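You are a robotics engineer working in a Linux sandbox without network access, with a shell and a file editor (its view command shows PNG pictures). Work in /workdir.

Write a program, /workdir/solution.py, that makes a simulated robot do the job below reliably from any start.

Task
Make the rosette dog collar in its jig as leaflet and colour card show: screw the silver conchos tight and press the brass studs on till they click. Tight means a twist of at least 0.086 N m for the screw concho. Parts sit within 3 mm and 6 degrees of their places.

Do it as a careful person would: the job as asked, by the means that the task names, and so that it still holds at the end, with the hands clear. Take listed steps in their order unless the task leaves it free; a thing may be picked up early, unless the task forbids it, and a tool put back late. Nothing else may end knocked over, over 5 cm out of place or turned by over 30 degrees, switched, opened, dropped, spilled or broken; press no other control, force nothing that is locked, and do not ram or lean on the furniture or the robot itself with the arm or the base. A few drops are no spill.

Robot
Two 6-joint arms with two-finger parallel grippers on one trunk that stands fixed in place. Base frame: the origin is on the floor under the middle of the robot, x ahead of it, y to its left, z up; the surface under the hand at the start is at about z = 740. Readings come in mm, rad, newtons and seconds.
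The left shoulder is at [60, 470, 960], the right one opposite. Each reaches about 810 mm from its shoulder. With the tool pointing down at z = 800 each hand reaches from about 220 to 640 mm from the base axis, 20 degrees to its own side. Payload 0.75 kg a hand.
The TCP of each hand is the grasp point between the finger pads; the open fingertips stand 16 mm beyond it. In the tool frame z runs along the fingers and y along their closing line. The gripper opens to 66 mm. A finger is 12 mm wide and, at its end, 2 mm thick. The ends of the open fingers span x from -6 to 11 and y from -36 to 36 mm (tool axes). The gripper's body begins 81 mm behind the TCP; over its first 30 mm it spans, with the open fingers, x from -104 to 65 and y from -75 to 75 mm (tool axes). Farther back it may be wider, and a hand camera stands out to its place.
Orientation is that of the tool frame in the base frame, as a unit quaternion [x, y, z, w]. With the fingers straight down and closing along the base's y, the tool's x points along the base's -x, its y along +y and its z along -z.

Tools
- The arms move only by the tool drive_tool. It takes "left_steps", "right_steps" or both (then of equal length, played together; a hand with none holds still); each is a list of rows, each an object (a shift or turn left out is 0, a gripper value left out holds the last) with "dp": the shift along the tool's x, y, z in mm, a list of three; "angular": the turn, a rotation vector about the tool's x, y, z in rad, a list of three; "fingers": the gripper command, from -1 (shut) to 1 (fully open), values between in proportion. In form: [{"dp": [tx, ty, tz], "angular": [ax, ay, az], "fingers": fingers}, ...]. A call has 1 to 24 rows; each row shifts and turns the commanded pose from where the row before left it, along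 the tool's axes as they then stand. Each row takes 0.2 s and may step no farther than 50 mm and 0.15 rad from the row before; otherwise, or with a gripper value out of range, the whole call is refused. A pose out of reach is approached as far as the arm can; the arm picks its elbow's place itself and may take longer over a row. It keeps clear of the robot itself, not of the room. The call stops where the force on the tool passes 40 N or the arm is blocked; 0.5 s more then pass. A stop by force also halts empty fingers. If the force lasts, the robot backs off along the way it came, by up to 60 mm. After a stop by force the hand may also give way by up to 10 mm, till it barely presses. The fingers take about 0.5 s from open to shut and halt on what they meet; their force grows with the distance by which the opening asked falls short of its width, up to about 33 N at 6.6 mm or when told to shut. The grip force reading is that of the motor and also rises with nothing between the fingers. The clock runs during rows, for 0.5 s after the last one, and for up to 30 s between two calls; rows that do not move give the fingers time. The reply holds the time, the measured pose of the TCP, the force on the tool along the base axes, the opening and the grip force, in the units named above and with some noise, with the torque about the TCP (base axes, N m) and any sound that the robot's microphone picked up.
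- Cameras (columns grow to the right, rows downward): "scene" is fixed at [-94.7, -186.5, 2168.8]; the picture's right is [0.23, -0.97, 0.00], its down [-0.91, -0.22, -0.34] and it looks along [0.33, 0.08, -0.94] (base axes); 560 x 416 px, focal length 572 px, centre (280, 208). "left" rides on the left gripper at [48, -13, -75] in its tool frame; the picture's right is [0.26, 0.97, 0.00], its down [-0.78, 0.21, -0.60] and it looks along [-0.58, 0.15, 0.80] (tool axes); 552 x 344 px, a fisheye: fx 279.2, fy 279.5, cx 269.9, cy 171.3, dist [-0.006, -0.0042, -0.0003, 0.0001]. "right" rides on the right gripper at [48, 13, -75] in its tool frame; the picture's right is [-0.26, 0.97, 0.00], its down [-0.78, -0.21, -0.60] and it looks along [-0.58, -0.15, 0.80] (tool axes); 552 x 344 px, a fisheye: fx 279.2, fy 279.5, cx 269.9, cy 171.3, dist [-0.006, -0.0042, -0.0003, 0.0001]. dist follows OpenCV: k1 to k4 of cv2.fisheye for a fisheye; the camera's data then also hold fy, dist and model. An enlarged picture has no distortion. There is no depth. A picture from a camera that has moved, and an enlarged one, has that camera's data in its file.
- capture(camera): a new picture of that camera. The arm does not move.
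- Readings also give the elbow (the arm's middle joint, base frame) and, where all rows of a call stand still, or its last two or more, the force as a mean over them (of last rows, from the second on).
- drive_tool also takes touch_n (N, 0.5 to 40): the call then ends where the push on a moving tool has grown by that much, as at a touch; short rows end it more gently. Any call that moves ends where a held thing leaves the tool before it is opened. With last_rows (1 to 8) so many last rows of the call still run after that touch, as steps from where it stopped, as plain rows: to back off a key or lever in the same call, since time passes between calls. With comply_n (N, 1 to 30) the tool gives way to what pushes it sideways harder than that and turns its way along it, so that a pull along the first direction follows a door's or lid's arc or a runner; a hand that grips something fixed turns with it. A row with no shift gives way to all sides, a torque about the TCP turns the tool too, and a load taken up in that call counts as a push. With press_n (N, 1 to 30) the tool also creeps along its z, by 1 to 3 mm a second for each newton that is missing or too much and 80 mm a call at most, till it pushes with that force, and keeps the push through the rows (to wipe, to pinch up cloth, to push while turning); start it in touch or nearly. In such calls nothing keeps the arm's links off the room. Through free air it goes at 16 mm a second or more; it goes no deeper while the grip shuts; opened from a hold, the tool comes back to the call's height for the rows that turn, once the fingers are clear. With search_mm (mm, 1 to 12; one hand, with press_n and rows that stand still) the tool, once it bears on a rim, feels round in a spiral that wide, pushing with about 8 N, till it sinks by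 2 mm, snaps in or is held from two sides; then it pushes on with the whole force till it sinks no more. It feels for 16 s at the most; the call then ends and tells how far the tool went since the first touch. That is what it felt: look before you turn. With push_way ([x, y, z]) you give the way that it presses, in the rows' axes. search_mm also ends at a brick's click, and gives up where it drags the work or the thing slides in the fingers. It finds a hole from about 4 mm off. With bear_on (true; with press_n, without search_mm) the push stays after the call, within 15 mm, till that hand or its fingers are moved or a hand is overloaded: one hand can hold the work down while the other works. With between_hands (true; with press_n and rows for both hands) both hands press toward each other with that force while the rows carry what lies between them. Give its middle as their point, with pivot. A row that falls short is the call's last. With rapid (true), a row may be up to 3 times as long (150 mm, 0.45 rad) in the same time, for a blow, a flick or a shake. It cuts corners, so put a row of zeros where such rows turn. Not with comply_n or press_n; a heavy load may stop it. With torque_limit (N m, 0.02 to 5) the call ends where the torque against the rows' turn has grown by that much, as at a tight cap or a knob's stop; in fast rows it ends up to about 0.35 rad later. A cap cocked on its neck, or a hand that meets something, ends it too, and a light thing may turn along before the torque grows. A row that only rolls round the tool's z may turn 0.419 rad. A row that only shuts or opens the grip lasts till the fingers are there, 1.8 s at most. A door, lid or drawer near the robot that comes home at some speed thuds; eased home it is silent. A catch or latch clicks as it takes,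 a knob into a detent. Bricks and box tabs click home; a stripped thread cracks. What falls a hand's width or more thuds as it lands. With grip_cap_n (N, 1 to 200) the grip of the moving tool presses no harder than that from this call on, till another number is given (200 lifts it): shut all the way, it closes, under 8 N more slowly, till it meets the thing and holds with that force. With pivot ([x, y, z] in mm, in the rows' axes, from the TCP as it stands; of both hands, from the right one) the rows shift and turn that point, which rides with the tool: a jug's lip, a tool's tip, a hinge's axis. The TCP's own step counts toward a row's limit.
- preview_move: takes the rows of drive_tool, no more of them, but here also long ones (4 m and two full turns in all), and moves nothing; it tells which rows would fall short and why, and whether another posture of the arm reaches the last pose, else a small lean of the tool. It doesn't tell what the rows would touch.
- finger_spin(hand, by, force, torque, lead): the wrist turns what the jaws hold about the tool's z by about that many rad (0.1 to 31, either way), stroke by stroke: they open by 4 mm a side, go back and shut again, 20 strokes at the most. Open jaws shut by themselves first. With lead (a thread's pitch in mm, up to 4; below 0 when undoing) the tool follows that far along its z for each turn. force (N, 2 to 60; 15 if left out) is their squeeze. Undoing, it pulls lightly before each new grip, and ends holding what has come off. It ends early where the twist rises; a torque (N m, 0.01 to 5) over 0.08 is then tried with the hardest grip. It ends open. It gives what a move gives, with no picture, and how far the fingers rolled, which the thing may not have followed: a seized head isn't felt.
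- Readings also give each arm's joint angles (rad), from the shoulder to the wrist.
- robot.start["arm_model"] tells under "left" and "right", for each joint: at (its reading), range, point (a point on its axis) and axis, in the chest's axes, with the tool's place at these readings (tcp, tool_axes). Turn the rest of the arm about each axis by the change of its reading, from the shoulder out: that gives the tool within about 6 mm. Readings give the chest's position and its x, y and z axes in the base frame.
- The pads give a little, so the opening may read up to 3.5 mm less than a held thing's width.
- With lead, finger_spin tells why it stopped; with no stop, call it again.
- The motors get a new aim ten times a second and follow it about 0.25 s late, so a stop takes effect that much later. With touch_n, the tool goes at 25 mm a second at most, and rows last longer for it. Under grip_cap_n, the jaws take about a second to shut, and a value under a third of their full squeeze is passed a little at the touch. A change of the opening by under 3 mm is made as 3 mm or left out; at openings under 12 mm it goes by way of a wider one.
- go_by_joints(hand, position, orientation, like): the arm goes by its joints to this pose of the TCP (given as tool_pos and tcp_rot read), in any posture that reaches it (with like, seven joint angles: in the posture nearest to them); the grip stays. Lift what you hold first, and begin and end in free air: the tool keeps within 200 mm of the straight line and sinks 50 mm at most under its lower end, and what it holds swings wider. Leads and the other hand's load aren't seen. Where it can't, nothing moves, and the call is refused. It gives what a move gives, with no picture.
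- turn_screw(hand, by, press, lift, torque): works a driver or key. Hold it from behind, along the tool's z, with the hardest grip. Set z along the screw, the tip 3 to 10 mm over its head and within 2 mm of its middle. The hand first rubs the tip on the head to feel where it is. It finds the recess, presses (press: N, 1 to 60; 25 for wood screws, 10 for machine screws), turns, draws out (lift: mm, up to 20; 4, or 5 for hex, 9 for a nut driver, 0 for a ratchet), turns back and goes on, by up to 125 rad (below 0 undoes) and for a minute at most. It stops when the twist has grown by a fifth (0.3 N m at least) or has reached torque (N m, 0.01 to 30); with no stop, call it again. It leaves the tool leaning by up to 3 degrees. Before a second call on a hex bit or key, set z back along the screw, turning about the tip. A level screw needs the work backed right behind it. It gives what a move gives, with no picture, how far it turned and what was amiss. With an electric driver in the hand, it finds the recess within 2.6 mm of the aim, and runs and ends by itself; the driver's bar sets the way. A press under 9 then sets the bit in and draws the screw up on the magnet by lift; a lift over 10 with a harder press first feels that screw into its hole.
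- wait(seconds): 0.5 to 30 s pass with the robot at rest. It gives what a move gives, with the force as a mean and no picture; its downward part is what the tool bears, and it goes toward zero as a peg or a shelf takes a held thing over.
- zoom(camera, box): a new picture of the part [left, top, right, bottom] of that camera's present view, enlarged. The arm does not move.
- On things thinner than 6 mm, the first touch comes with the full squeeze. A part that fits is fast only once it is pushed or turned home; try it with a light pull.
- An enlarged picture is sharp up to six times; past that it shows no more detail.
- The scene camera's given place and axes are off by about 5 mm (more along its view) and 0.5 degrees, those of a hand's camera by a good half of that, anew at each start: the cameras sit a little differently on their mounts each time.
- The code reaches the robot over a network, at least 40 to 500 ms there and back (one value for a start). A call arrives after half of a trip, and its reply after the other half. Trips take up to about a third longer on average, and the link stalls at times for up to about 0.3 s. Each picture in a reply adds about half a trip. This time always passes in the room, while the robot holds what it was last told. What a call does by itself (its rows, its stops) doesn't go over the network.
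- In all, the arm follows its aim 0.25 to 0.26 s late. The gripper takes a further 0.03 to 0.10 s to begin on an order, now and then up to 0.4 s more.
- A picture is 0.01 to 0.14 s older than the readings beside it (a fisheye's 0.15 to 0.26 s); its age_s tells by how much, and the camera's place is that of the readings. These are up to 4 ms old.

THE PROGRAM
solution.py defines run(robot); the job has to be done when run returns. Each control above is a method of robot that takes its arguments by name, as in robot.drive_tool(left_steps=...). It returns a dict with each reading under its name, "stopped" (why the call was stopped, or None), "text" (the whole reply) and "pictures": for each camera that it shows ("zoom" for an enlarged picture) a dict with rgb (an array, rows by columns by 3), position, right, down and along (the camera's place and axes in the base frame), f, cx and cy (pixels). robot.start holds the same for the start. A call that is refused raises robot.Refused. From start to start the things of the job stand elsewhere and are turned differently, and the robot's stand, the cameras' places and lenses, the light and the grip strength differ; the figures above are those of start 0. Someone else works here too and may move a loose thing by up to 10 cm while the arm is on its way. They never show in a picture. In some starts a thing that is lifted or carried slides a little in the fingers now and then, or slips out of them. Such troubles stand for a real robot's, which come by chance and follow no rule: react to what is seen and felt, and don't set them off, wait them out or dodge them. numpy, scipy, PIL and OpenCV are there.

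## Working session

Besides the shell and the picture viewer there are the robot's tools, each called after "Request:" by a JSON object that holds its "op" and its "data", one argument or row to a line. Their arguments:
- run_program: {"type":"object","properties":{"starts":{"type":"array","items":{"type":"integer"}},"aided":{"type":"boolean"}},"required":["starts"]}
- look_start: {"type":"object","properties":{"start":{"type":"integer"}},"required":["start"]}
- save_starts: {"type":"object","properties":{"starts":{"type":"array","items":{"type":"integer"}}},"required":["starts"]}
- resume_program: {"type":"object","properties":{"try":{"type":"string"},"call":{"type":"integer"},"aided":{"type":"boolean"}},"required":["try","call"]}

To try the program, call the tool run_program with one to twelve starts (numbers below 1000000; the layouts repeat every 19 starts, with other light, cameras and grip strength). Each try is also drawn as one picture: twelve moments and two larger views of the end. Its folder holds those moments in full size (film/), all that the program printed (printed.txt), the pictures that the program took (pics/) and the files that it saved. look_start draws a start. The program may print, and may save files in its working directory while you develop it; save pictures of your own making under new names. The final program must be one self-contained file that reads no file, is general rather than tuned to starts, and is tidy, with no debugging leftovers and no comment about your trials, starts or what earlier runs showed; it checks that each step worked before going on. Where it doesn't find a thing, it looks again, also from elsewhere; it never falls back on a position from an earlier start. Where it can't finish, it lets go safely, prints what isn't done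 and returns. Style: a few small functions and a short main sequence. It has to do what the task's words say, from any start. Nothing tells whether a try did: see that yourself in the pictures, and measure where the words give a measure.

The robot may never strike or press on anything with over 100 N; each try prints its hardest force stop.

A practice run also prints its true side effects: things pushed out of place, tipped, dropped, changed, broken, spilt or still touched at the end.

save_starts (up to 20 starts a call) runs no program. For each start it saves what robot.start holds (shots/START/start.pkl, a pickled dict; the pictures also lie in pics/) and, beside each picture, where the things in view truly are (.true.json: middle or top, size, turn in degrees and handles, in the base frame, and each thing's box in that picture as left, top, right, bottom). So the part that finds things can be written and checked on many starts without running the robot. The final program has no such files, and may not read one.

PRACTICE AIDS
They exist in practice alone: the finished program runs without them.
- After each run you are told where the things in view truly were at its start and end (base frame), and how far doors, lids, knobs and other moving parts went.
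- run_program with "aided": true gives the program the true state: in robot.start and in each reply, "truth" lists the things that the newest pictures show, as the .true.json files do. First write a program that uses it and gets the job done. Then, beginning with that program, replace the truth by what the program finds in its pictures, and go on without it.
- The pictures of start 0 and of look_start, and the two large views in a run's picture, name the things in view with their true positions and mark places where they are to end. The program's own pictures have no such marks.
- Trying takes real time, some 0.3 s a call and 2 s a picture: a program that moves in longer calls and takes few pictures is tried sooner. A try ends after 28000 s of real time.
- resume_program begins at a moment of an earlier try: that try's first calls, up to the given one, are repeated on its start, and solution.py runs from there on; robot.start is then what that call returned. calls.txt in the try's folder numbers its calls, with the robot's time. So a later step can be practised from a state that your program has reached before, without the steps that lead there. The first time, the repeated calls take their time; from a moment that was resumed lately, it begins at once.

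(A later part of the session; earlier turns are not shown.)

Request:
{"op": "run_program", "data": {
  "starts": [152,153,156,158,159,163,165,166,167,168,169,170],
  "aided": false
}}

```text
start 152: the program ran to its end; ended at 3201 s after 1552 calls; force stops 0; side effects: none; picture: runs/067_start152/film.png
truly, at the start (base frame, mm): face strap middle [429.0, -85.0, 756.0], turned -83.0 degrees; large leather rosette middle [447.0, 282.0, 760.0], turned -101.0 degrees; large leather rosette middle [436.0, 225.0, 760.0], turned -101.0 degrees; large leather rosette middle [458.0, 339.0, 760.0], turned -101.0 degrees; small leather rosette middle [377.0, 236.0, 760.0], turned -101.0 degrees; small leather rosette middle [399.0, 350.0, 760.0], turned -101.0 degrees; small leather rosette middle [388.0, 293.0, 760.0], turned -101.0 degrees; screw concho middle [480.0, -343.0, 745.0], turned 40.0 degrees; screw concho middle [416.0, -292.0, 745.0], turned 136.0 degrees; screw concho middle [364.0, -263.0, 745.0], turned -39.0 degrees; brass stud middle [386.0, 126.0, 746.0], turned -35.0 degrees; brass stud middle [319.0, 48.0, 746.0], turned 32.0 degrees; brass stud middle [347.0, -219.0, 746.0], turned -170.0 degrees; brass stud middle [494.0, -411.0, 746.0], turned -100.0 degrees; brass stud middle [372.0, -59.0, 746.0], turned -155.0 degrees; brass stud middle [355.0, -416.0, 746.0], turned 139.0 degrees
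truly, at the end (base frame, mm): face strap middle [537.0, -30.0, 758.0], turned -90.0 degrees; large leather rosette middle [538.0, 55.0, 762.0], turned -151.0 degrees; large leather rosette middle [538.0, -30.0, 762.0], turned -59.0 degrees; large leather rosette middle [538.0, -115.0, 762.0], turned -148.0 degrees; small leather rosette middle [538.0, 55.0, 767.0], turned -61.0 degrees; small leather rosette middle [538.0, -29.0, 767.0], turned 150.0 degrees; small leather rosette middle [538.0, -114.0, 767.0], turned -150.0 degrees; screw concho middle [538.0, -115.0, 774.0], turned 45.0 degrees; screw concho middle [538.0, -30.0, 774.0], turned 51.0 degrees; screw concho middle [538.0, 55.0, 774.0], turned -161.0 degrees; brass stud middle [538.0, 95.0, 766.0], turned 16.0 degrees; brass stud middle [538.0, 122.0, 766.0], turned 75.0 degrees; brass stud middle [538.0, -72.0, 766.0], turned 137.0 degrees; brass stud middle [538.0, -155.0, 766.0], turned -51.0 degrees; brass stud middle [538.0, 13.0, 766.0], turned -127.0 degrees; brass stud middle [538.0, -182.0, 766.0], turned -164.0 degrees
small white rosette: the white rosette does not lie flat
concho on post 3: the concho part is not where it was
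The collar is done.

start 153: the program ran to its end; ended at 2885 s after 1357 calls; force stops 0; side effects: none; picture: runs/067_start153/film.png
truly, at the start (base frame, mm): face strap middle [342.0, 32.0, 756.0], turned -88.0 degrees; large leather rosette middle [342.0, 311.0, 760.0], turned -103.0 degrees; large leather rosette middle [329.0, 255.0, 760.0], turned -103.0 degrees; large leather rosette middle [356.0, 368.0, 760.0], turned -103.0 degrees; small leather rosette middle [271.0, 269.0, 760.0], turned -103.0 degrees; small leather rosette middle [297.0, 382.0, 760.0], turned -103.0 degrees; small leather rosette middle [284.0, 325.0, 760.0], turned -103.0 degrees; screw concho middle [317.0, -243.0, 745.0], turned 10.0 degrees; screw concho middle [411.0, -391.0, 745.0], turned -170.0 degrees; screw concho middle [280.0, -201.0, 745.0], turned 30.0 degrees; brass stud middle [468.0, 367.0, 746.0], turned -83.0 degrees; brass stud middle [391.0, -46.0, 746.0], turned -108.0 degrees; brass stud middle [261.0, -14.0, 746.0], turned 43.0 degrees; brass stud middle [359.0, -166.0, 746.0], turned -148.0 degrees; brass stud middle [240.0, 151.0, 746.0], turned -132.0 degrees; brass stud middle [284.0, 151.0, 746.0], turned -114.0 degrees
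truly, at the end (base frame, mm): face strap middle [438.0, 21.0, 758.0], turned -90.0 degrees; large leather rosette middle [437.0, 106.0, 762.0], turned -148.0 degrees; large leather rosette middle [437.0, 20.0, 762.0], turned -148.0 degrees; large leather rosette middle [437.0, -64.0, 762.0], turned 151.0 degrees; small leather rosette middle [437.0, 106.0, 767.0], turned -58.0 degrees; small leather rosette middle [437.0, 20.0, 767.0], turned 180.0 degrees; small leather rosette middle [437.0, -65.0, 767.0], turned 151.0 degrees; screw concho middle [437.0, 21.0, 774.0], turned 42.0 degrees; screw concho middle [437.0, 106.0, 774.0], turned -97.0 degrees; screw concho middle [437.0, -64.0, 774.0], turned 62.0 degrees; brass stud middle [437.0, -131.0, 766.0], turned -20.0 degrees; brass stud middle [437.0, 146.0, 766.0], turned -53.0 degrees; brass stud middle [437.0, 173.0, 766.0], turned 77.0 degrees; brass stud middle [437.0, 63.0, 766.0], turned -79.0 degrees; brass stud middle [437.0, -22.0, 766.0], turned -72.0 degrees; door lever middle [664.0, 662.0, 1021.0], turned to -0.0 degrees (shut 0.0, open 40.0)
truly, parts that move: door lever turns from 0 (shut) to 40 (open) degrees: -0 at the start, -0 to -0 on the way, -0 at the end
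stud on post 9: the stud part is not where it was
The collar is done.

start 156: the program ran to its end; ended at 864 s after 334 calls; force stops 0; side effects: none; picture: runs/067_start156/film.png
truly, at the start (base frame, mm): face strap middle [352.0, 57.0, 756.0], turned -96.0 degrees; large leather rosette middle [340.0, 409.0, 760.0], turned -80.0 degrees; large leather rosette middle [351.0, 352.0, 760.0], turned -80.0 degrees; large leather rosette middle [330.0, 467.0, 760.0], turned -80.0 degrees; small leather rosette middle [292.0, 342.0, 760.0], turned -80.0 degrees; small leather rosette middle [271.0, 456.0, 760.0], turned -80.0 degrees; small leather rosette middle [281.0, 399.0, 760.0], turned -80.0 degrees; screw concho middle [258.0, 29.0, 745.0], turned -152.0 degrees; screw concho middle [300.0, -222.0, 745.0], turned 14.0 degrees; screw concho middle [362.0, -308.0, 745.0], turned -158.0 degrees; brass stud middle [228.0, 91.0, 746.0], turned -57.0 degrees; brass stud middle [288.0, 264.0, 746.0], turned 21.0 degrees; brass stud middle [267.0, -115.0, 746.0], turned -39.0 degrees; brass stud middle [232.0, 136.0, 746.0], turned -96.0 degrees; brass stud middle [362.0, -173.0, 746.0], turned 168.0 degrees; strap rest middle [352.0, 57.0, 747.0], turned -96.0 degrees
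truly, at the end (base frame, mm): face strap middle [436.0, 71.0, 758.0], turned -90.0 degrees; large leather rosette middle [437.0, 156.0, 762.0], turned -120.0 degrees; large leather rosette middle [437.0, 71.0, 762.0], turned -121.0 degrees; large leather rosette middle [437.0, -14.0, 762.0], turned -179.0 degrees; small leather rosette middle [291.0, 354.0, 758.0], turned -57.0 degrees; small leather rosette middle [272.0, 457.0, 760.0], turned -80.0 degrees; small leather rosette middle [282.0, 399.0, 760.0], turned -80.0 degrees; screw concho middle [258.0, 29.0, 745.0], turned -152.0 degrees; screw concho middle [300.0, -222.0, 745.0], turned 14.0 degrees; screw concho middle [362.0, -308.0, 745.0], turned -158.0 degrees; brass stud middle [228.0, 91.0, 746.0], turned -57.0 degrees; brass stud middle [288.0, 264.0, 746.0], turned 21.0 degrees; brass stud middle [267.0, -115.0, 746.0], turned -39.0 degrees; brass stud middle [338.0, -104.0, 746.0], turned 56.0 degrees; brass stud middle [232.0, 136.0, 746.0], turned -96.0 degrees; brass stud middle [362.0, -173.0, 746.0], turned 168.0 degrees
small yellow rosette: stopped in row 4 (left hand): the held thing left the tool; the commanded pose is now the measured one
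small yellow rosette: the yellow part does not show between the fingers
small yellow rosette: the yellow part does not show between the fingers
small yellow rosette: the yellow part is not where it was
small yellow rosette: the yellow part is not where it was
small yellow rosette: the yellow part does not show between the fingers
small yellow rosette: the yellow part does not show between the fingers
small yellow rosette: the yellow part is not where it was
small yellow rosette: the yellow part is not where it was
small yellow rosette: the yellow part is not where it was
Not done: small yellow rosette, small white rosette, small orange rosette, concho on post 3, concho on post 5, concho on post 7, steadying the collar, stud on post 1, stud on post 2, stud on post 4, stud on post 6, stud on post 8, stud on post 9, check of the collar in its jig

start 158: the program ran to its end; ended at 3363 s after 1510 calls; force stops 4, the hardest at 40 N; side effects: none; picture: runs/067_start158/film.png
truly, at the start (base frame, mm): face strap middle [403.0, -75.0, 756.0], turned -90.0 degrees; large leather rosette middle [403.0, 222.0, 760.0], turned -94.0 degrees; large leather rosette middle [399.0, 164.0, 760.0], turned -94.0 degrees; large leather rosette middle [408.0, 280.0, 760.0], turned -94.0 degrees; small leather rosette middle [339.0, 169.0, 760.0], turned -94.0 degrees; small leather rosette middle [348.0, 284.0, 760.0], turned -94.0 degrees; small leather rosette middle [344.0, 227.0, 760.0], turned -94.0 degrees; screw concho middle [378.0, -343.0, 745.0], turned 56.0 degrees; screw concho middle [386.0, -474.0, 745.0], turned 95.0 degrees; screw concho middle [417.0, -389.0, 745.0], turned -11.0 degrees; brass stud middle [342.0, -97.0, 746.0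], turned -42.0 degrees; brass stud middle [357.0, 4.0, 746.0], turned 22.0 degrees; brass stud middle [369.0, -300.0, 746.0], turned 167.0 degrees; brass stud middle [298.0, -263.0, 746.0], turned -12.0 degrees; brass stud middle [284.0, -181.0, 746.0], turned 34.0 degrees; brass stud middle [349.0, -206.0, 746.0], turned -74.0 degrees
truly, at the end (base frame, mm): face strap middle [487.0, -81.0, 758.0], turned -90.0 degrees; large leather rosette middle [486.0, 4.0, 762.0], turned -148.0 degrees; large leather rosette middle [487.0, -80.0, 762.0], turned -180.0 degrees; large leather rosette middle [486.0, -165.0, 762.0], turned -120.0 degrees; small leather rosette middle [487.0, 5.0, 767.0], turned -30.0 degrees; small leather rosette middle [487.0, -80.0, 767.0], turned 149.0 degrees; small leather rosette middle [486.0, -165.0, 767.0], turned -120.0 degrees; screw concho middle [487.0, -80.0, 774.0], turned 79.0 degrees; screw concho middle [487.0, -165.0, 774.0], turned 118.0 degrees; screw concho middle [487.0, 5.0, 774.0], turned 34.0 degrees; brass stud middle [487.0, 45.0, 766.0], turned -28.0 degrees; brass stud middle [487.0, 72.0, 766.0], turned 44.0 degrees; brass stud middle [487.0, -37.0, 766.0], turned -130.0 degrees; brass stud middle [487.0, -232.0, 766.0], turned -45.0 degrees; brass stud middle [487.0, -205.0, 766.0], turned -5.0 degrees; brass stud middle [487.0, -122.0, 766.0], turned -41.0 degrees
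large purple rosette: stopped in row 1 (right hand): the force on the tool passed its limit at 40 N (the readings are from after the stop); the commanded pose is now the measured one
large purple rosette: stopped in row 1 (right hand): the force on the tool passed its limit at 40 N (the readings are from after the stop); the commanded pose is now the measured one
large purple rosette: the purple part is not where it was
large purple rosette: stopped in row 1 (right hand): the force on the tool passed its limit at 40 N (the readings are from after the stop); the commanded pose is now the measured one
small orange rosette: stopped in row 1 (right hand): the force on the tool passed its limit at 40 N (the readings are from after the stop); the commanded pose is now the measured one
The collar is done.

start 159: the program ran to its end; ended at 3191 s after 1404 calls; force stops 0; side effects: none; picture: runs/067_start159/film.png
truly, at the start (base frame, mm): face strap middle [414.0, -47.0, 756.0], turned -86.0 degrees; large leather rosette middle [425.0, 280.0, 760.0], turned -85.0 degrees; large leather rosette middle [430.0, 223.0, 760.0], turned -85.0 degrees; large leather rosette middle [419.0, 338.0, 760.0], turned -85.0 degrees; small leather rosette middle [370.0, 217.0, 760.0], turned -85.0 degrees; small leather rosette middle [359.0, 332.0, 760.0], turned -85.0 degrees; small leather rosette middle [365.0, 275.0, 760.0], turned -85.0 degrees; screw concho middle [444.0, -322.0, 745.0], turned -50.0 degrees; screw concho middle [438.0, -248.0, 745.0], turned -106.0 degrees; screw concho middle [397.0, -359.0, 745.0], turned 135.0 degrees; brass stud middle [336.0, 70.0, 746.0], turned 152.0 degrees; brass stud middle [351.0, -72.0, 746.0],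 turned -61.0 degrees; brass stud middle [564.0, 294.0, 746.0], turned -83.0 degrees; brass stud middle [396.0, -252.0, 746.0], turned -108.0 degrees; brass stud middle [390.0, -296.0, 746.0], turned -103.0 degrees; brass stud middle [470.0, 62.0, 746.0], turned -65.0 degrees
truly, at the end (base frame, mm): face strap middle [538.0, -30.0, 758.0], turned -90.0 degrees; large leather rosette middle [537.0, 55.0, 762.0], turned -148.0 degrees; large leather rosette middle [537.0, -29.0, 762.0], turned -28.0 degrees; large leather rosette middle [537.0, -115.0, 762.0], turned -121.0 degrees; small leather rosette middle [537.0, 55.0, 767.0], turned -30.0 degrees; small leather rosette middle [537.0, -30.0, 767.0], turned 152.0 degrees; small leather rosette middle [537.0, -115.0, 767.0], turned -121.0 degrees; screw concho middle [537.0, -30.0, 774.0], turned -3.0 degrees; screw concho middle [537.0, 55.0, 774.0], turned 174.0 degrees; screw concho middle [537.0, -115.0, 774.0], turned 169.0 degrees; brass stud middle [537.0, 95.0, 766.0], turned -151.0 degrees; brass stud middle [537.0, 13.0, 766.0], turned -32.0 degrees; brass stud middle [537.0, 122.0, 766.0], turned -115.0 degrees; brass stud middle [537.0, -155.0, 766.0], turned -133.0 degrees; brass stud middle [537.0, -72.0, 766.0], turned -31.0 degrees; brass stud middle [537.0, -182.0, 766.0], turned -112.0 degrees
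truly, parts that move: door lever turns from 0 (shut) to 40 (open) degrees: -0 at the start, -0 to -0 on the way, -0 at the end
The collar is done.

start 163: the program ran to its end; ended at 3148 s after 1431 calls; force stops 0; side effects: none; picture: runs/067_start163/film.png
truly, at the start (base frame, mm): face strap middle [407.0, 3.0, 756.0], turned -95.0 degrees; large leather rosette middle [379.0, 335.0, 760.0], turned -96.0 degrees; large leather rosette middle [373.0, 277.0, 760.0], turned -96.0 degrees; large leather rosette middle [384.0, 392.0, 760.0], turned -96.0 degrees; small leather rosette middle [314.0, 283.0, 760.0], turned -96.0 degrees; small leather rosette middle [325.0, 398.0, 760.0], turned -96.0 degrees; small leather rosette middle [319.0, 340.0, 760.0], turned -96.0 degrees; screw concho middle [423.0, -399.0, 745.0], turned -110.0 degrees; screw concho middle [343.0, -340.0, 745.0], turned 154.0 degrees; screw concho middle [342.0, -84.0, 745.0], turned -14.0 degrees; brass stud middle [384.0, 222.0, 746.0], turned -2.0 degrees; brass stud middle [440.0, -278.0, 746.0], turned 100.0 degrees; brass stud middle [330.0, 113.0, 746.0], turned -107.0 degrees; brass stud middle [303.0, -1.0, 746.0], turned 62.0 degrees; brass stud middle [415.0, -237.0, 746.0], turned -72.0 degrees; brass stud middle [291.0, 172.0, 746.0], turned 61.0 degrees
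truly, at the end (base frame, mm): face strap middle [487.0, 21.0, 758.0], turned -90.0 degrees; large leather rosette middle [487.0, 106.0, 762.0], turned -148.0 degrees; large leather rosette middle [487.0, 21.0, 762.0], turned -58.0 degrees; large leather rosette middle [487.0, -64.0, 762.0], turned 152.0 degrees; small leather rosette middle [487.0, 106.0, 767.0], turned -58.0 degrees; small leather rosette middle [487.0, 21.0, 767.0], turned -179.0 degrees; small leather rosette middle [487.0, -65.0, 767.0], turned 122.0 degrees; screw concho middle [487.0, 21.0, 774.0], turned -80.0 degrees; screw concho middle [487.0, -64.0, 774.0], turned -179.0 degrees; screw concho middle [487.0, 106.0, 774.0], turned 0.0 degrees; brass stud middle [487.0, 63.0, 766.0], turned 29.0 degrees; brass stud middle [487.0, -131.0, 766.0], turned 120.0 degrees; brass stud middle [487.0, 146.0, 766.0], turned -80.0 degrees; brass stud middle [487.0, 173.0, 766.0], turned 90.0 degrees; brass stud middle [487.0, -104.0, 766.0], turned -44.0 degrees; brass stud middle [487.0, -22.0, 766.0], turned 139.0 degrees
stud on post 1: the stud part is not where it was
The collar is done.

start 165: the program ran to its end; ended at 3128 s after 1517 calls; force stops 0; side effects: none; picture: runs/067_start165/film.png
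truly, at the start (base frame, mm): face strap middle [394.0, 108.0, 756.0], turned -85.0 degrees; large leather rosette middle [382.0, 413.0, 760.0], turned -82.0 degrees; large leather rosette middle [390.0, 355.0, 760.0], turned -82.0 degrees; large leather rosette middle [374.0, 470.0, 760.0], turned -82.0 degrees; small leather rosette middle [330.0, 347.0, 760.0], turned -82.0 degrees; small leather rosette middle [314.0, 462.0, 760.0], turned -82.0 degrees; small leather rosette middle [322.0, 405.0, 760.0], turned -82.0 degrees; screw concho middle [287.0, 18.0, 745.0], turned 73.0 degrees; screw concho middle [546.0, -229.0, 745.0], turned -146.0 degrees; screw concho middle [419.0, -274.0, 745.0], turned 112.0 degrees; brass stud middle [338.0, 73.0, 746.0], turned 42.0 degrees; brass stud middle [411.0, -103.0, 746.0], turned -168.0 degrees; brass stud middle [363.0, -137.0, 746.0], turned -141.0 degrees; brass stud middle [332.0, 168.0, 746.0], turned -54.0 degrees; brass stud middle [329.0, 281.0, 746.0], turned -69.0 degrees; brass stud middle [305.0, -160.0, 746.0], turned 122.0 degrees
truly, at the end (base frame, mm): face strap middle [487.0, 71.0, 758.0], turned -90.0 degrees; large leather rosette middle [487.0, 155.0, 762.0], turned -121.0 degrees; large leather rosette middle [487.0, 70.0, 762.0], turned -148.0 degrees; large leather rosette middle [487.0, -14.0, 762.0], turned 150.0 degrees; small leather rosette middle [487.0, 155.0, 767.0], turned -121.0 degrees; small leather rosette middle [487.0, 71.0, 767.0], turned -179.0 degrees; small leather rosette middle [487.0, -15.0, 767.0], turned -179.0 degrees; screw concho middle [487.0, 155.0, 774.0], turned -142.0 degrees; screw concho middle [487.0, -15.0, 774.0], turned -142.0 degrees; screw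 concho middle [487.0, 70.0, 774.0], turned 16.0 degrees; brass stud middle [487.0, 195.0, 766.0], turned 85.0 degrees; brass stud middle [487.0, 28.0, 766.0], turned -115.0 degrees; brass stud middle [487.0, -55.0, 766.0], turned -177.0 degrees; brass stud middle [487.0, 222.0, 766.0], turned -60.0 degrees; brass stud middle [487.0, 113.0, 766.0], turned -114.0 degrees; brass stud middle [487.0, -82.0, 766.0], turned 83.0 degrees
small white rosette: the white part is not where it was
The collar is done.

start 166: the program ran to its end; ended at 3577 s after 1475 calls; force stops 0; side effects: none; picture: runs/067_start166/film.png
truly, at the start (base frame, mm): face strap middle [443.0, -26.0, 756.0], turned -93.0 degrees; large leather rosette middle [420.0, 322.0, 760.0], turned -92.0 degrees; large leather rosette middle [418.0, 264.0, 760.0], turned -92.0 degrees; large leather rosette middle [422.0, 379.0, 760.0], turned -92.0 degrees; small leather rosette middle [358.0, 265.0, 760.0], turned -92.0 degrees; small leather rosette middle [362.0, 381.0, 760.0], turned -92.0 degrees; small leather rosette middle [360.0, 323.0, 760.0], turned -92.0 degrees; screw concho middle [466.0, -264.0, 745.0], turned 61.0 degrees; screw concho middle [409.0, -254.0, 745.0], turned 143.0 degrees; screw concho middle [368.0, -334.0, 745.0], turned 165.0 degrees; brass stud middle [346.0, -83.0, 746.0], turned -111.0 degrees; brass stud middle [381.0, -66.0, 746.0], turned -140.0 degrees; brass stud middle [440.0, 191.0, 746.0], turned 177.0 degrees; brass stud middle [370.0, -17.0, 746.0], turned -160.0 degrees; brass stud middle [492.0, 34.0, 746.0], turned -85.0 degrees; brass stud middle [347.0, 113.0, 746.0], turned -36.0 degrees
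truly, at the end (base frame, mm): face strap middle [537.0, 19.0, 758.0], turned -90.0 degrees; large leather rosette middle [537.0, 104.0, 762.0], turned -150.0 degrees; large leather rosette middle [537.0, 20.0, 762.0], turned -30.0 degrees; large leather rosette middle [538.0, -66.0, 762.0], turned 147.0 degrees; small leather rosette middle [537.0, 104.0, 767.0], turned -58.0 degrees; small leather rosette middle [537.0, 20.0, 767.0], turned 153.0 degrees; small leather rosette middle [537.0, -66.0, 767.0], turned 148.0 degrees; screw concho middle [537.0, -65.0, 774.0], turned 79.0 degrees; screw concho middle [537.0, 20.0, 774.0], turned -170.0 degrees; screw concho middle [537.0, 105.0, 774.0], turned 88.0 degrees; brass stud middle [537.0, -23.0, 766.0], turned -161.0 degrees; brass stud middle [537.0, 62.0, 766.0], turned -119.0 degrees; brass stud middle [537.0, -132.0, 766.0], turned 143.0 degrees; brass stud middle [537.0, 145.0, 766.0], turned -60.0 degrees; brass stud middle [537.0, -105.0, 766.0], turned -52.0 degrees; letter n slug middle [432.0, -630.0, 751.0], turned -90.0 degrees
truly, parts that move: door lever turns from 0 (shut) to 40 (open) degrees: -0 at the start, -0 to -0 on the way, -0 at the end; light switch rocker turns from -7 (shut) to 7 (open) degrees: 7 at the start, 7 to 7 on the way, 7 at the end
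The collar is done.

start 167: the program ran to its end; ended at 3047 s after 1351 calls; force stops 0; side effects: none; picture: runs/067_start167/film.png
truly, at the start (base frame, mm): face strap middle [401.0, -15.0, 756.0], turned -89.0 degrees; large leather rosette middle [387.0, 296.0, 760.0], turned -92.0 degrees; large leather rosette middle [384.0, 238.0, 760.0], turned -92.0 degrees; large leather rosette middle [389.0, 354.0, 760.0], turned -92.0 degrees; small leather rosette middle [324.0, 240.0, 760.0], turned -92.0 degrees; small leather rosette middle [329.0, 356.0, 760.0], turned -92.0 degrees; small leather rosette middle [327.0, 298.0, 760.0], turned -92.0 degrees; screw concho middle [343.0, 140.0, 745.0], turned -76.0 degrees; screw concho middle [307.0, 74.0, 745.0], turned -157.0 degrees; screw concho middle [389.0, -331.0, 745.0], turned -26.0 degrees; brass stud middle [272.0, -60.0, 746.0], turned -29.0 degrees; brass stud middle [567.0, 289.0, 746.0], turned -54.0 degrees; brass stud middle [271.0, 300.0, 746.0], turned -82.0 degrees; brass stud middle [345.0, -159.0, 746.0], turned -1.0 degrees; brass stud middle [301.0, -303.0, 746.0], turned 42.0 degrees; brass stud middle [378.0, -215.0, 746.0], turned -154.0 degrees
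truly, at the end (base frame, mm): face strap middle [488.0, 19.0, 758.0], turned -90.0 degrees; large leather rosette middle [487.0, 104.0, 762.0], turned -122.0 degrees; large leather rosette middle [487.0, 19.0, 762.0], turned -152.0 degrees; large leather rosette middle [488.0, -66.0, 762.0], turned 148.0 degrees; small leather rosette middle [487.0, 104.0, 767.0], turned -61.0 degrees; small leather rosette middle [487.0, 19.0, 767.0], turned -180.0 degrees; small leather rosette middle [488.0, -66.0, 767.0], turned 148.0 degrees; screw concho middle [487.0, 105.0, 774.0], turned -145.0 degrees; screw concho middle [487.0, 20.0, 774.0], turned 132.0 degrees; screw concho middle [487.0, -65.0, 774.0], turned -3.0 degrees; brass stud middle [487.0, 62.0, 766.0], turned -2.0 degrees; brass stud middle [487.0, 145.0, 766.0], turned -72.0 degrees; brass stud middle [487.0, 172.0, 766.0], turned -19.0 degrees; brass stud middle [487.0, -23.0, 766.0], turned -49.0 degrees; brass stud middle [487.0, -105.0, 766.0], turned 17.0 degrees; brass stud middle [487.0, -132.0, 766.0], turned -176.0 degrees
The collar is done.

start 168: the program ran to its end; ended at 2967 s after 1382 calls; force stops 0; side effects: none; picture: runs/067_start168/film.png
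truly, at the start (base frame, mm): face strap middle [405.0, 26.0, 756.0], turned -94.0 degrees; large leather rosette middle [396.0, 356.0, 760.0], turned -90.0 degrees; large leather rosette middle [396.0, 298.0, 760.0], turned -90.0 degrees; large leather rosette middle [397.0, 414.0, 760.0], turned -90.0 degrees; small leather rosette middle [336.0, 298.0, 760.0], turned -90.0 degrees; small leather rosette middle [337.0, 414.0, 760.0], turned -90.0 degrees; small leather rosette middle [336.0, 356.0, 760.0], turned -90.0 degrees; screw concho middle [459.0, -328.0, 745.0], turned -21.0 degrees; screw concho middle [454.0, -276.0, 745.0], turned 6.0 degrees; screw concho middle [325.0, 34.0, 745.0], turned 124.0 degrees; brass stud middle [295.0, 196.0, 746.0], turned -29.0 degrees; brass stud middle [340.0, 172.0, 746.0], turned 98.0 degrees; brass stud middle [429.0, -208.0, 746.0], turned 67.0 degrees; brass stud middle [355.0, -212.0, 746.0], turned 70.0 degrees; brass stud middle [341.0, -132.0, 746.0], turned -5.0 degrees; brass stud middle [302.0, -128.0, 746.0], turned 137.0 degrees
truly, at the end (base frame, mm): face strap middle [488.0, 19.0, 758.0], turned -90.0 degrees; large leather rosette middle [488.0, 104.0, 762.0], turned -148.0 degrees; large leather rosette middle [487.0, 20.0, 762.0], turned -150.0 degrees; large leather rosette middle [488.0, -66.0, 762.0], turned 152.0 degrees; small leather rosette middle [488.0, 104.0, 767.0], turned -148.0 degrees; small leather rosette middle [487.0, 19.0, 767.0], turned 178.0 degrees; small leather rosette middle [488.0, -65.0, 767.0], turned -179.0 degrees; screw concho middle [487.0, 20.0, 774.0], turned 28.0 degrees; screw concho middle [487.0, -65.0, 774.0], turned 7.0 degrees; screw concho middle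 [487.0, 105.0, 774.0], turned 8.0 degrees; brass stud middle [487.0, 145.0, 766.0], turned -53.0 degrees; brass stud middle [487.0, 172.0, 766.0], turned 92.0 degrees; brass stud middle [487.0, -132.0, 766.0], turned 55.0 degrees; brass stud middle [487.0, -22.0, 766.0], turned 23.0 degrees; brass stud middle [487.0, -105.0, 766.0], turned -33.0 degrees; brass stud middle [487.0, 63.0, 766.0], turned 153.0 degrees
concho on post 3: the concho part does not show between the fingers
concho on post 3: the concho part is not where it was
The collar is done.

start 169: the program ran to its end; ended at 3084 s after 1458 calls; force stops 0; side effects: none; picture: runs/067_start169/film.png
truly, at the start (base frame, mm): face strap middle [360.0, -70.0, 756.0], turned -88.0 degrees; large leather rosette middle [345.0, 243.0, 760.0], turned -95.0 degrees; large leather rosette middle [340.0, 185.0, 760.0], turned -95.0 degrees; large leather rosette middle [350.0, 301.0, 760.0], turned -95.0 degrees; small leather rosette middle [280.0, 190.0, 760.0], turned -95.0 degrees; small leather rosette middle [290.0, 306.0, 760.0], turned -95.0 degrees; small leather rosette middle [285.0, 248.0, 760.0], turned -95.0 degrees; screw concho middle [245.0, -384.0, 745.0], turned 23.0 degrees; screw concho middle [235.0, -323.0, 745.0], turned -82.0 degrees; screw concho middle [287.0, -97.0, 745.0], turned 25.0 degrees; brass stud middle [258.0, 5.0, 746.0], turned 83.0 degrees; brass stud middle [290.0, 93.0, 746.0], turned 145.0 degrees; brass stud middle [265.0, -30.0, 746.0], turned -51.0 degrees; brass stud middle [299.0, -305.0, 746.0], turned 140.0 degrees; brass stud middle [353.0, -487.0, 746.0], turned 101.0 degrees; brass stud middle [293.0, -197.0, 746.0],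 turned 53.0 degrees
truly, at the end (base frame, mm): face strap middle [436.0, -81.0, 758.0], turned -90.0 degrees; large leather rosette middle [437.0, 4.0, 762.0], turned -149.0 degrees; large leather rosette middle [437.0, -81.0, 762.0], turned -177.0 degrees; large leather rosette middle [437.0, -166.0, 762.0], turned 179.0 degrees; small leather rosette middle [437.0, 4.0, 767.0], turned -62.0 degrees; small leather rosette middle [437.0, -80.0, 767.0], turned 153.0 degrees; small leather rosette middle [437.0, -166.0, 767.0], turned -122.0 degrees; screw concho middle [437.0, -80.0, 774.0], turned 84.0 degrees; screw concho middle [437.0, -165.0, 774.0], turned -46.0 degrees; screw concho middle [437.0, 5.0, 774.0], turned 68.0 degrees; brass stud middle [437.0, 45.0, 766.0], turned 122.0 degrees; brass stud middle [437.0, -205.0, 766.0], turned 136.0 degrees; brass stud middle [437.0, 72.0, 766.0], turned -27.0 degrees; brass stud middle [437.0, -38.0, 766.0], turned -165.0 degrees; brass stud middle [437.0, -232.0, 766.0], turned 167.0 degrees; brass stud middle [437.0, -123.0, 766.0], turned 83.0 degrees
The collar is done.

start 170: the program ran to its end; ended at 3129 s after 1477 calls; force stops 0; side effects: none; picture: runs/067_start170/film.png
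truly, at the start (base frame, mm): face strap middle [404.0, 11.0, 756.0], turned -90.0 degrees; large leather rosette middle [364.0, 305.0, 760.0], turned -86.0 degrees; large leather rosette middle [369.0, 247.0, 760.0], turned -86.0 degrees; large leather rosette middle [360.0, 362.0, 760.0], turned -86.0 degrees; small leather rosette middle [309.0, 242.0, 760.0], turned -86.0 degrees; small leather rosette middle [300.0, 358.0, 760.0], turned -86.0 degrees; small leather rosette middle [305.0, 300.0, 760.0], turned -86.0 degrees; screw concho middle [381.0, -236.0, 745.0], turned -52.0 degrees; screw concho middle [336.0, -245.0, 745.0], turned -141.0 degrees; screw concho middle [493.0, -286.0, 745.0], turned -99.0 degrees; brass stud middle [288.0, 89.0, 746.0], turned -147.0 degrees; brass stud middle [346.0, -177.0, 746.0], turned -144.0 degrees; brass stud middle [360.0, 24.0, 746.0], turned -78.0 degrees; brass stud middle [306.0, -57.0, 746.0], turned -13.0 degrees; brass stud middle [320.0, 115.0, 746.0], turned -179.0 degrees; brass stud middle [296.0, -101.0, 746.0], turned 22.0 degrees
truly, at the end (base frame, mm): face strap middle [487.0, 20.0, 758.0], turned -90.0 degrees; large leather rosette middle [487.0, 105.0, 762.0], turned -119.0 degrees; large leather rosette middle [487.0, 20.0, 762.0], turned -148.0 degrees; large leather rosette middle [487.0, -65.0, 762.0], turned 150.0 degrees; small leather rosette middle [487.0, 105.0, 767.0], turned -119.0 degrees; small leather rosette middle [486.0, 21.0, 767.0], turned -179.0 degrees; small leather rosette middle [486.0, -65.0, 767.0], turned 150.0 degrees; screw concho middle [486.0, -65.0, 774.0], turned -46.0 degrees; screw concho middle [486.0, 105.0, 774.0], turned -65.0 degrees; screw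 concho middle [487.0, 20.0, 774.0], turned -75.0 degrees; brass stud middle [487.0, 172.0, 766.0], turned -106.0 degrees; brass stud middle [487.0, -105.0, 766.0], turned -172.0 degrees; brass stud middle [487.0, -132.0, 766.0], turned -112.0 degrees; brass stud middle [487.0, -22.0, 766.0], turned -56.0 degrees; brass stud middle [487.0, 145.0, 766.0], turned -142.0 degrees; brass stud middle [487.0, 63.0, 766.0], turned 40.0 degrees
stud on post 8: the stud part does not show between the fingers
stud on post 9: the stud part is not where it was
The collar is done.
```

View /workdir/runs/067_start156/film.png

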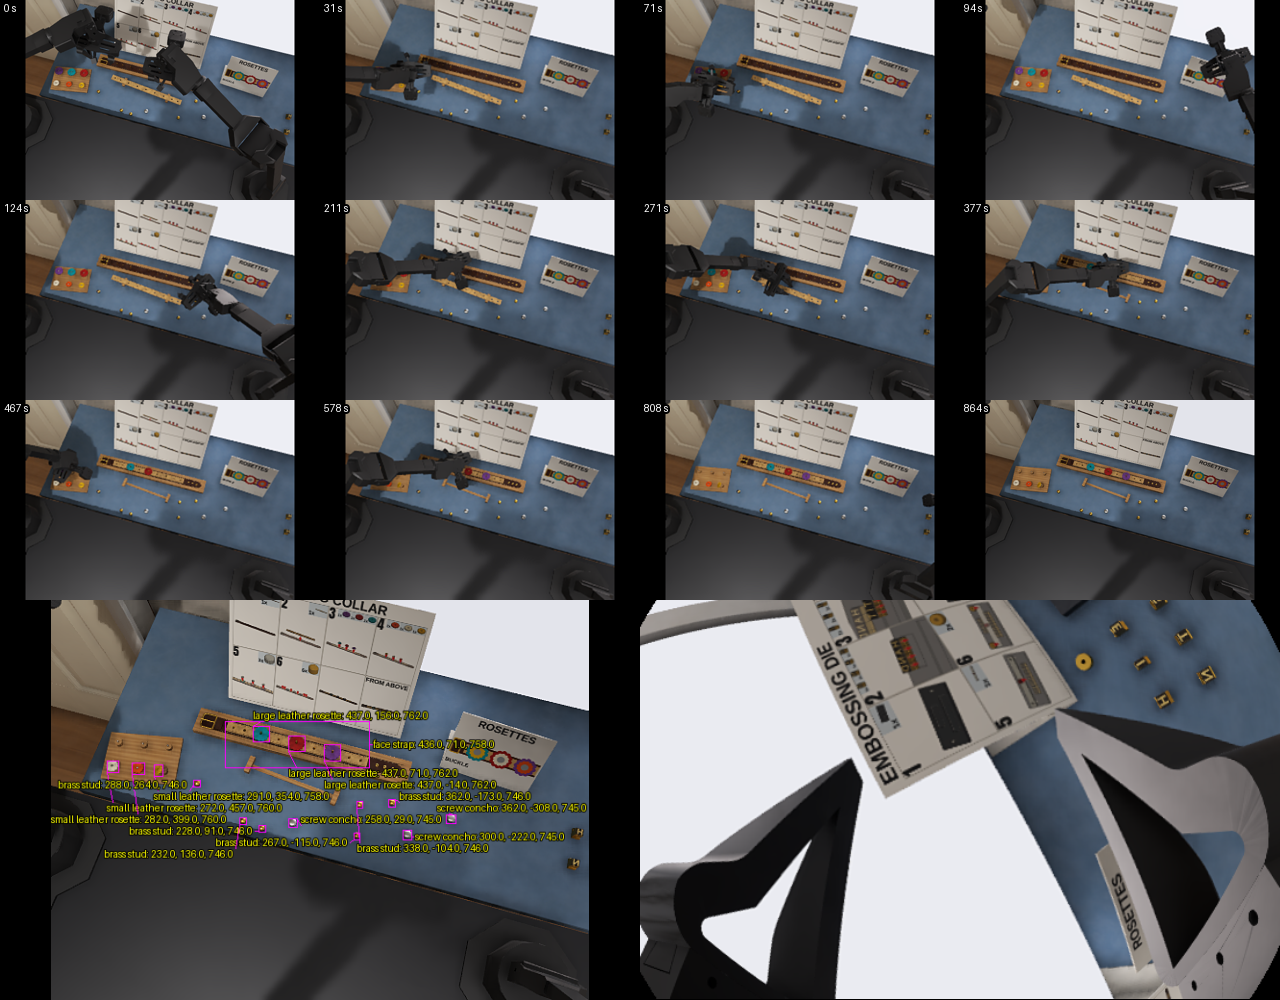

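```bash
cd /workdir; cp solution.py bak/solution_067.py; ls runs/067_start156 runs/067_start156/film; ls runs/067_start156/pics | grep png | tail -50 | tr '\n' ' '; sed -n 1,3p runs/067_start156/calls.txt; cat src/f_bench.py
```

```text
runs/067_start156:
calls.txt
film
film.png
pics
printed.txt
solution.py

runs/067_start156/film:
00_0s.png
01_31s.png
02_71s.png
03_94s.png
04_124s.png
05_211s.png
06_271s.png
07_377s.png
08_467s.png
09_578s.png
10_808s.png
11_864s.png
180_zoom.png 190_zoom.png 201_zoom.png 205_left.png 210_zoom.png 213_left.png 216_zoom.png 228_zoom.png 243_zoom.png 247_left.png 250_zoom.png 253_left.png 256_zoom.png 264_left.png 266_left.png 270_zoom.png 272_left.png 275_zoom.png 279_left.png 282_zoom.png 285_left.png 288_zoom.png 292_left.png 294_left.png 296_left.png 299_left.png 301_left.png 304_left.png 306_left.png 308_left.png 310_left.png 317_right.png 319_right.png 321_right.png 323_right.png 326_right.png 328_right.png 330_right.png 332_right.png 337_zoom.png 343_right.png 347_zoom.png 353_right.png 358_zoom.png 364_right.png 368_zoom.png 372_right.png 376_right.png 379_right.png 381_right.png 1 5.7 s drive_tool
2 10.0 s drive_tool
3 15.7 s drive_tool

# ---------------------------------------------------------------- the bench
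class Part:
    """A round part: its kind, the place of its foot and, for a rosette, the yaw of its petals."""

    def __init__(self, name, place, score=1.0):
        self.name, self.kind, self.place, self.score = name, KINDS[name], place, score
        self.flat, self.yaw = name not in ('concho', 'stud'), None

    def sight(self, view, reach, depth):
        """Measure the part anew in a view; gives how clearly it shows."""
        if self.flat:
            yaws = PETAL * np.arange(6) / 6 if self.yaw is None else self.yaw + PETAL * np.r_[-1:2] / 13
            fits = [(*find_round(view, self.kind.outline, self.place, reach, depth, yaw), yaw) for yaw in yaws]
        elif self.name == 'concho' and not view.fisheye:
            clarity, place, yaw = find_concho(view, self.place, reach, depth)
            fits = [(clarity, find_round(view, flutes(), place, 0.4, 2.5, yaw)[1], yaw)]
        else:
            fits = [(*find_round(view, self.kind.outline, self.place, reach, depth), 0.0)]
        clarity, self.place, self.yaw = max(fits, key=lambda fit: fit[0])
        return clarity


class Bench:
    """The two arms and what is known of the things on the table."""
    DECK = (188, 846)       # front edge and top of the robot's own deck, with a margin
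    SURE = 0.22     # a part that scores less is only worth a closer look
    LOOKS = ((-100, 130, 920, -5), (-60, 130, 865, -22), (-80, 230, 865, 15), (-70, 150, 865, -58),
             (-60, 170, 815, -10), (-130, 20, 935, -25))       # from the jig: x, y, height, heading

    def __init__(self, robot):
        self.arms = [Arm(robot, side) for side in ('left', 'right')]
        self.jig = np.array([430.0, 0])
        self.low = np.full(CELLS.shape[:2], TABLE)
        self.parts, self.views, self.duds, self.marks, self.mounted, self.homes = [], [], [], [], {}, {}
        self.recent, self.refused, self.dice = np.array([400.0, 0, TABLE]), robot.Refused, np.random.default_rng(0)
        self.assume_leaflet()

    def assume_leaflet(self):
        self.tall = np.clip(TABLE + 1.7 * (CELLS[..., 0] - self.jig[0] - 30), TABLE, TABLE + 270)

    def post(self, index):
        return np.array([self.jig[0], self.jig[1] + POSTS[index], POST_TOPS[index]])

    def on_jig(self, points, margin=0):
        x, y = np.moveaxis(points[..., :2] - self.jig, -1, 0)
        return (abs(x) < JIG_HALF + margin) & (y > JIG_ENDS[0] - margin) & (y < JIG_ENDS[1] + margin)

    def floor(self, point):
        return COLLAR if self.on_jig(point) else TABLE

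    def heights(self, without=(0, 0)):
        """How high things stand, with a slope round the low ones; those at one place may be left out."""
        low = self.low.copy()
        things = [(self.post(i), 2, 0) for i in range(len(POSTS))]
        things += [(part.place, part.kind.radius, part.kind.height) for part in (*self.parts, *self.mounted.values())]
        for place, radius, height in things:
            if norm(place[:2] - without[:2]) > 8:
                inside = norm(CELLS[..., :2] - place[:2]) < radius + 1
                low[inside] = np.maximum(low[inside], place[2] + height)
        for _ in range(5):
            low = np.maximum(low, cv2.dilate(low, np.ones((3, 3))) - 6)
        return np.maximum(np.where(CELLS[..., 0] < self.DECK[0], self.DECK[1], low), self.tall)

    def park(self, arm):
        out = np.sign(arm.chain.shoulder[1])
        q = np.array([0.1 * out, -0.25, 1.75, arm.q[3] / 2, 1.2, arm.q[5]])
        if np.abs(q - arm.q)[:3].max() > 0.15:
            travel(arm, q, self.heights())

    def park_all(self):
        for arm in self.arms:
            self.park(arm)

    def stand_clear(self):
        """After a trouble, take the load off a hand that is low, open it and lift it."""
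        for arm in self.arms:
            if arm.true_pose()[0][2] < CLEAR - 4:
                with contextlib.suppress(Trouble, self.refused):
                    arm.relieve()
                    arm.grip(min(66, max(arm.width + 6, 24)))
                    rise(arm)

    def use(self, arm):
        """Get the other arm out of the way."""
        self.park(self.arms[arm is self.arms[0]])

    def look_from(self, arm, tip, heading):
        """A picture from above a place, as near to a heading as the arm can."""
        heights = self.heights()
        for more in (0, 40, 80):
            ways = postures(arm, tip + more * UP, heights + 15, 66, LEANS[:1])
            if ways:
                self.use(arm)
                way = min(ways, key=lambda way: 0.3 * way.cost + abs(wrapped(way.heading - heading)))
                travel(arm, way.q, heights, 66)
                return arm.look()

    def find_jig(self):
        for place in ((390, 130, 925), (430, 60, 990), (340, 60, 940)):
            for arm, out in zip(self.arms, (1, -1)):
                view = self.look_from(arm, np.array(place) * [1, out, 1], 0)
                seen = view and spot_jig(view, (500, 0), 130)
                if seen:
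                    self.jig = seen[0]
                    return self.assume_leaflet()
        raise Trouble('the jig was not found')

    def learn(self):
        """Find the jig, calibrate arms and cameras on it and chart the table."""
        self.find_jig()
        views = []
        for arm, out in zip(self.arms, (1, -1)):
            for x, y, z, heading in self.LOOKS:
                views.append(self.look_from(arm, np.r_[self.jig + [x, out * y], z], out * np.radians(heading)))
                seen = views[-1] and len(views) < 3 and spot_jig(views[-1], self.jig, 90)
                self.jig = seen[0] if seen else self.jig
            views += self.look_round(arm)
        views = list(filter(None, views))
        self.jig = calibrate(self.arms, views, self.jig)
        self.chart(views)
        self.tall = card_heights(self.bare, CELLS, self.jig)
        self.scan(views, (self.jig[0] - 40, 0), (210, 580), 0.15)
        self.views = views

    def look_round(self, arm):
        out = np.sign(arm.chain.shoulder[1])
        return [self.look_from(arm, np.array([self.jig[0] + x, out * y, 935]), out * heading)
                for x, y, heading in ((-170, 260, 0), (-170, 440, 0.3), (-40, 400, 0.3))]

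    def chart(self, views):
        """Note where the table is bare, and how high the jig, the board and the rest stand."""
        self.bare = bare_table(views, CELLS)
        labels, _ = ndimage.label(~self.bare & ~self.on_jig(CELLS, 4))
        large = (np.bincount(labels.ravel()) > 110)[labels] & (labels > 0)
        self.low = np.where(large, TABLE + 18, TABLE)
        self.low[self.on_jig(CELLS)] = COLLAR

    def scan(self, views, middle, half, least=SURE):
        """Replace what is known of the loose parts in a rectangle by what some views show.

        What shows at a place counts half for each time that a close look found no part there."""
        trust = lambda place: 0.5 ** sum(norm((place - dud)[:2]) < 12 for dud in self.duds)
        spots = [Part(name, place, score) for name, kind in KINDS.items()
                 for floor in ((TABLE, PINS) if kind.height < 5 else (TABLE,))
                 for score, place in find_parts(views, name, floor, middle, half) if score * trust(place) > least]
        in_view = lambda part: (np.all(abs(part.place[:2] - middle) < np.array(half) - 20) and any(
            view.sees(part.place + circle(part.kind.radius + 6, 12)[0], 0.7).all() for view in views))
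        known, self.parts = self.parts, []
        for part in sorted(spots, key=lambda part: -part.score) + [part for part in known if not in_view(part)]:
            apart = all(norm((part.place - other.place)[:2]) > 13 for other in self.parts)
            if apart and not self.on_jig(part.place) and cell_values(self.tall, part.place) < TABLE + 25:
                self.parts.append(part)

    def roam(self):
        """Views of the table from ever other places, beginning near where something was last handled."""
        spots = grid((self.jig[0] - 100, 0), (70, 450), 140, 860).reshape(-1, 3)
        spots += self.dice.uniform([-10, -70, -45], [60, 70, 0])
        for spot in sorted(spots, key=lambda spot: norm(spot - self.recent)):
            view = self.look_from(self.arms[int(spot[1] < 0)], spot, 0.4 * np.sign(spot[1]))
            if view:
                yield view

    def topple(self, name, views):
        """Where a part may have fallen and come to stand on its edge, push it over, away from the table's edge."""
        free = ndimage.binary_erosion(self.bare, iterations=5) & (CELLS[..., 0] < self.jig[0])
        blot = next(filter(None, (find_blot(view, name, free) for view in views)), None)
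        if blot:
            self.recent, across = blot[0], blot[1] * np.copysign(1, blot[1][0])
            start = self.recent + 4 * UP - 24 * across
            arm, way = easiest({arm: postures(arm, start, self.heights(), 14) for arm in self.arms})
            self.use(arm)
            approach(arm, start, way.axes, self.heights(), 14)
            arm.glide(start + 34 * across, speed=6)

    def find(self, name):
        """The loose parts of a kind; where none is known, the arms look for one."""
        views, searched = self.roam(), []
        while not any(part.name == name for part in self.parts):
            view = next(views, None)
            if not view:
                self.duds = []
                self.topple(name, searched)
                raise Trouble(f'no loose {name} part is to be seen')
            self.scan([view], view.eye[:2], (170, 170))
            searched.append(view)
        parts = [part for part in self.parts if part.name == name]
        return [part for part in parts if part.score > self.SURE] or parts
```

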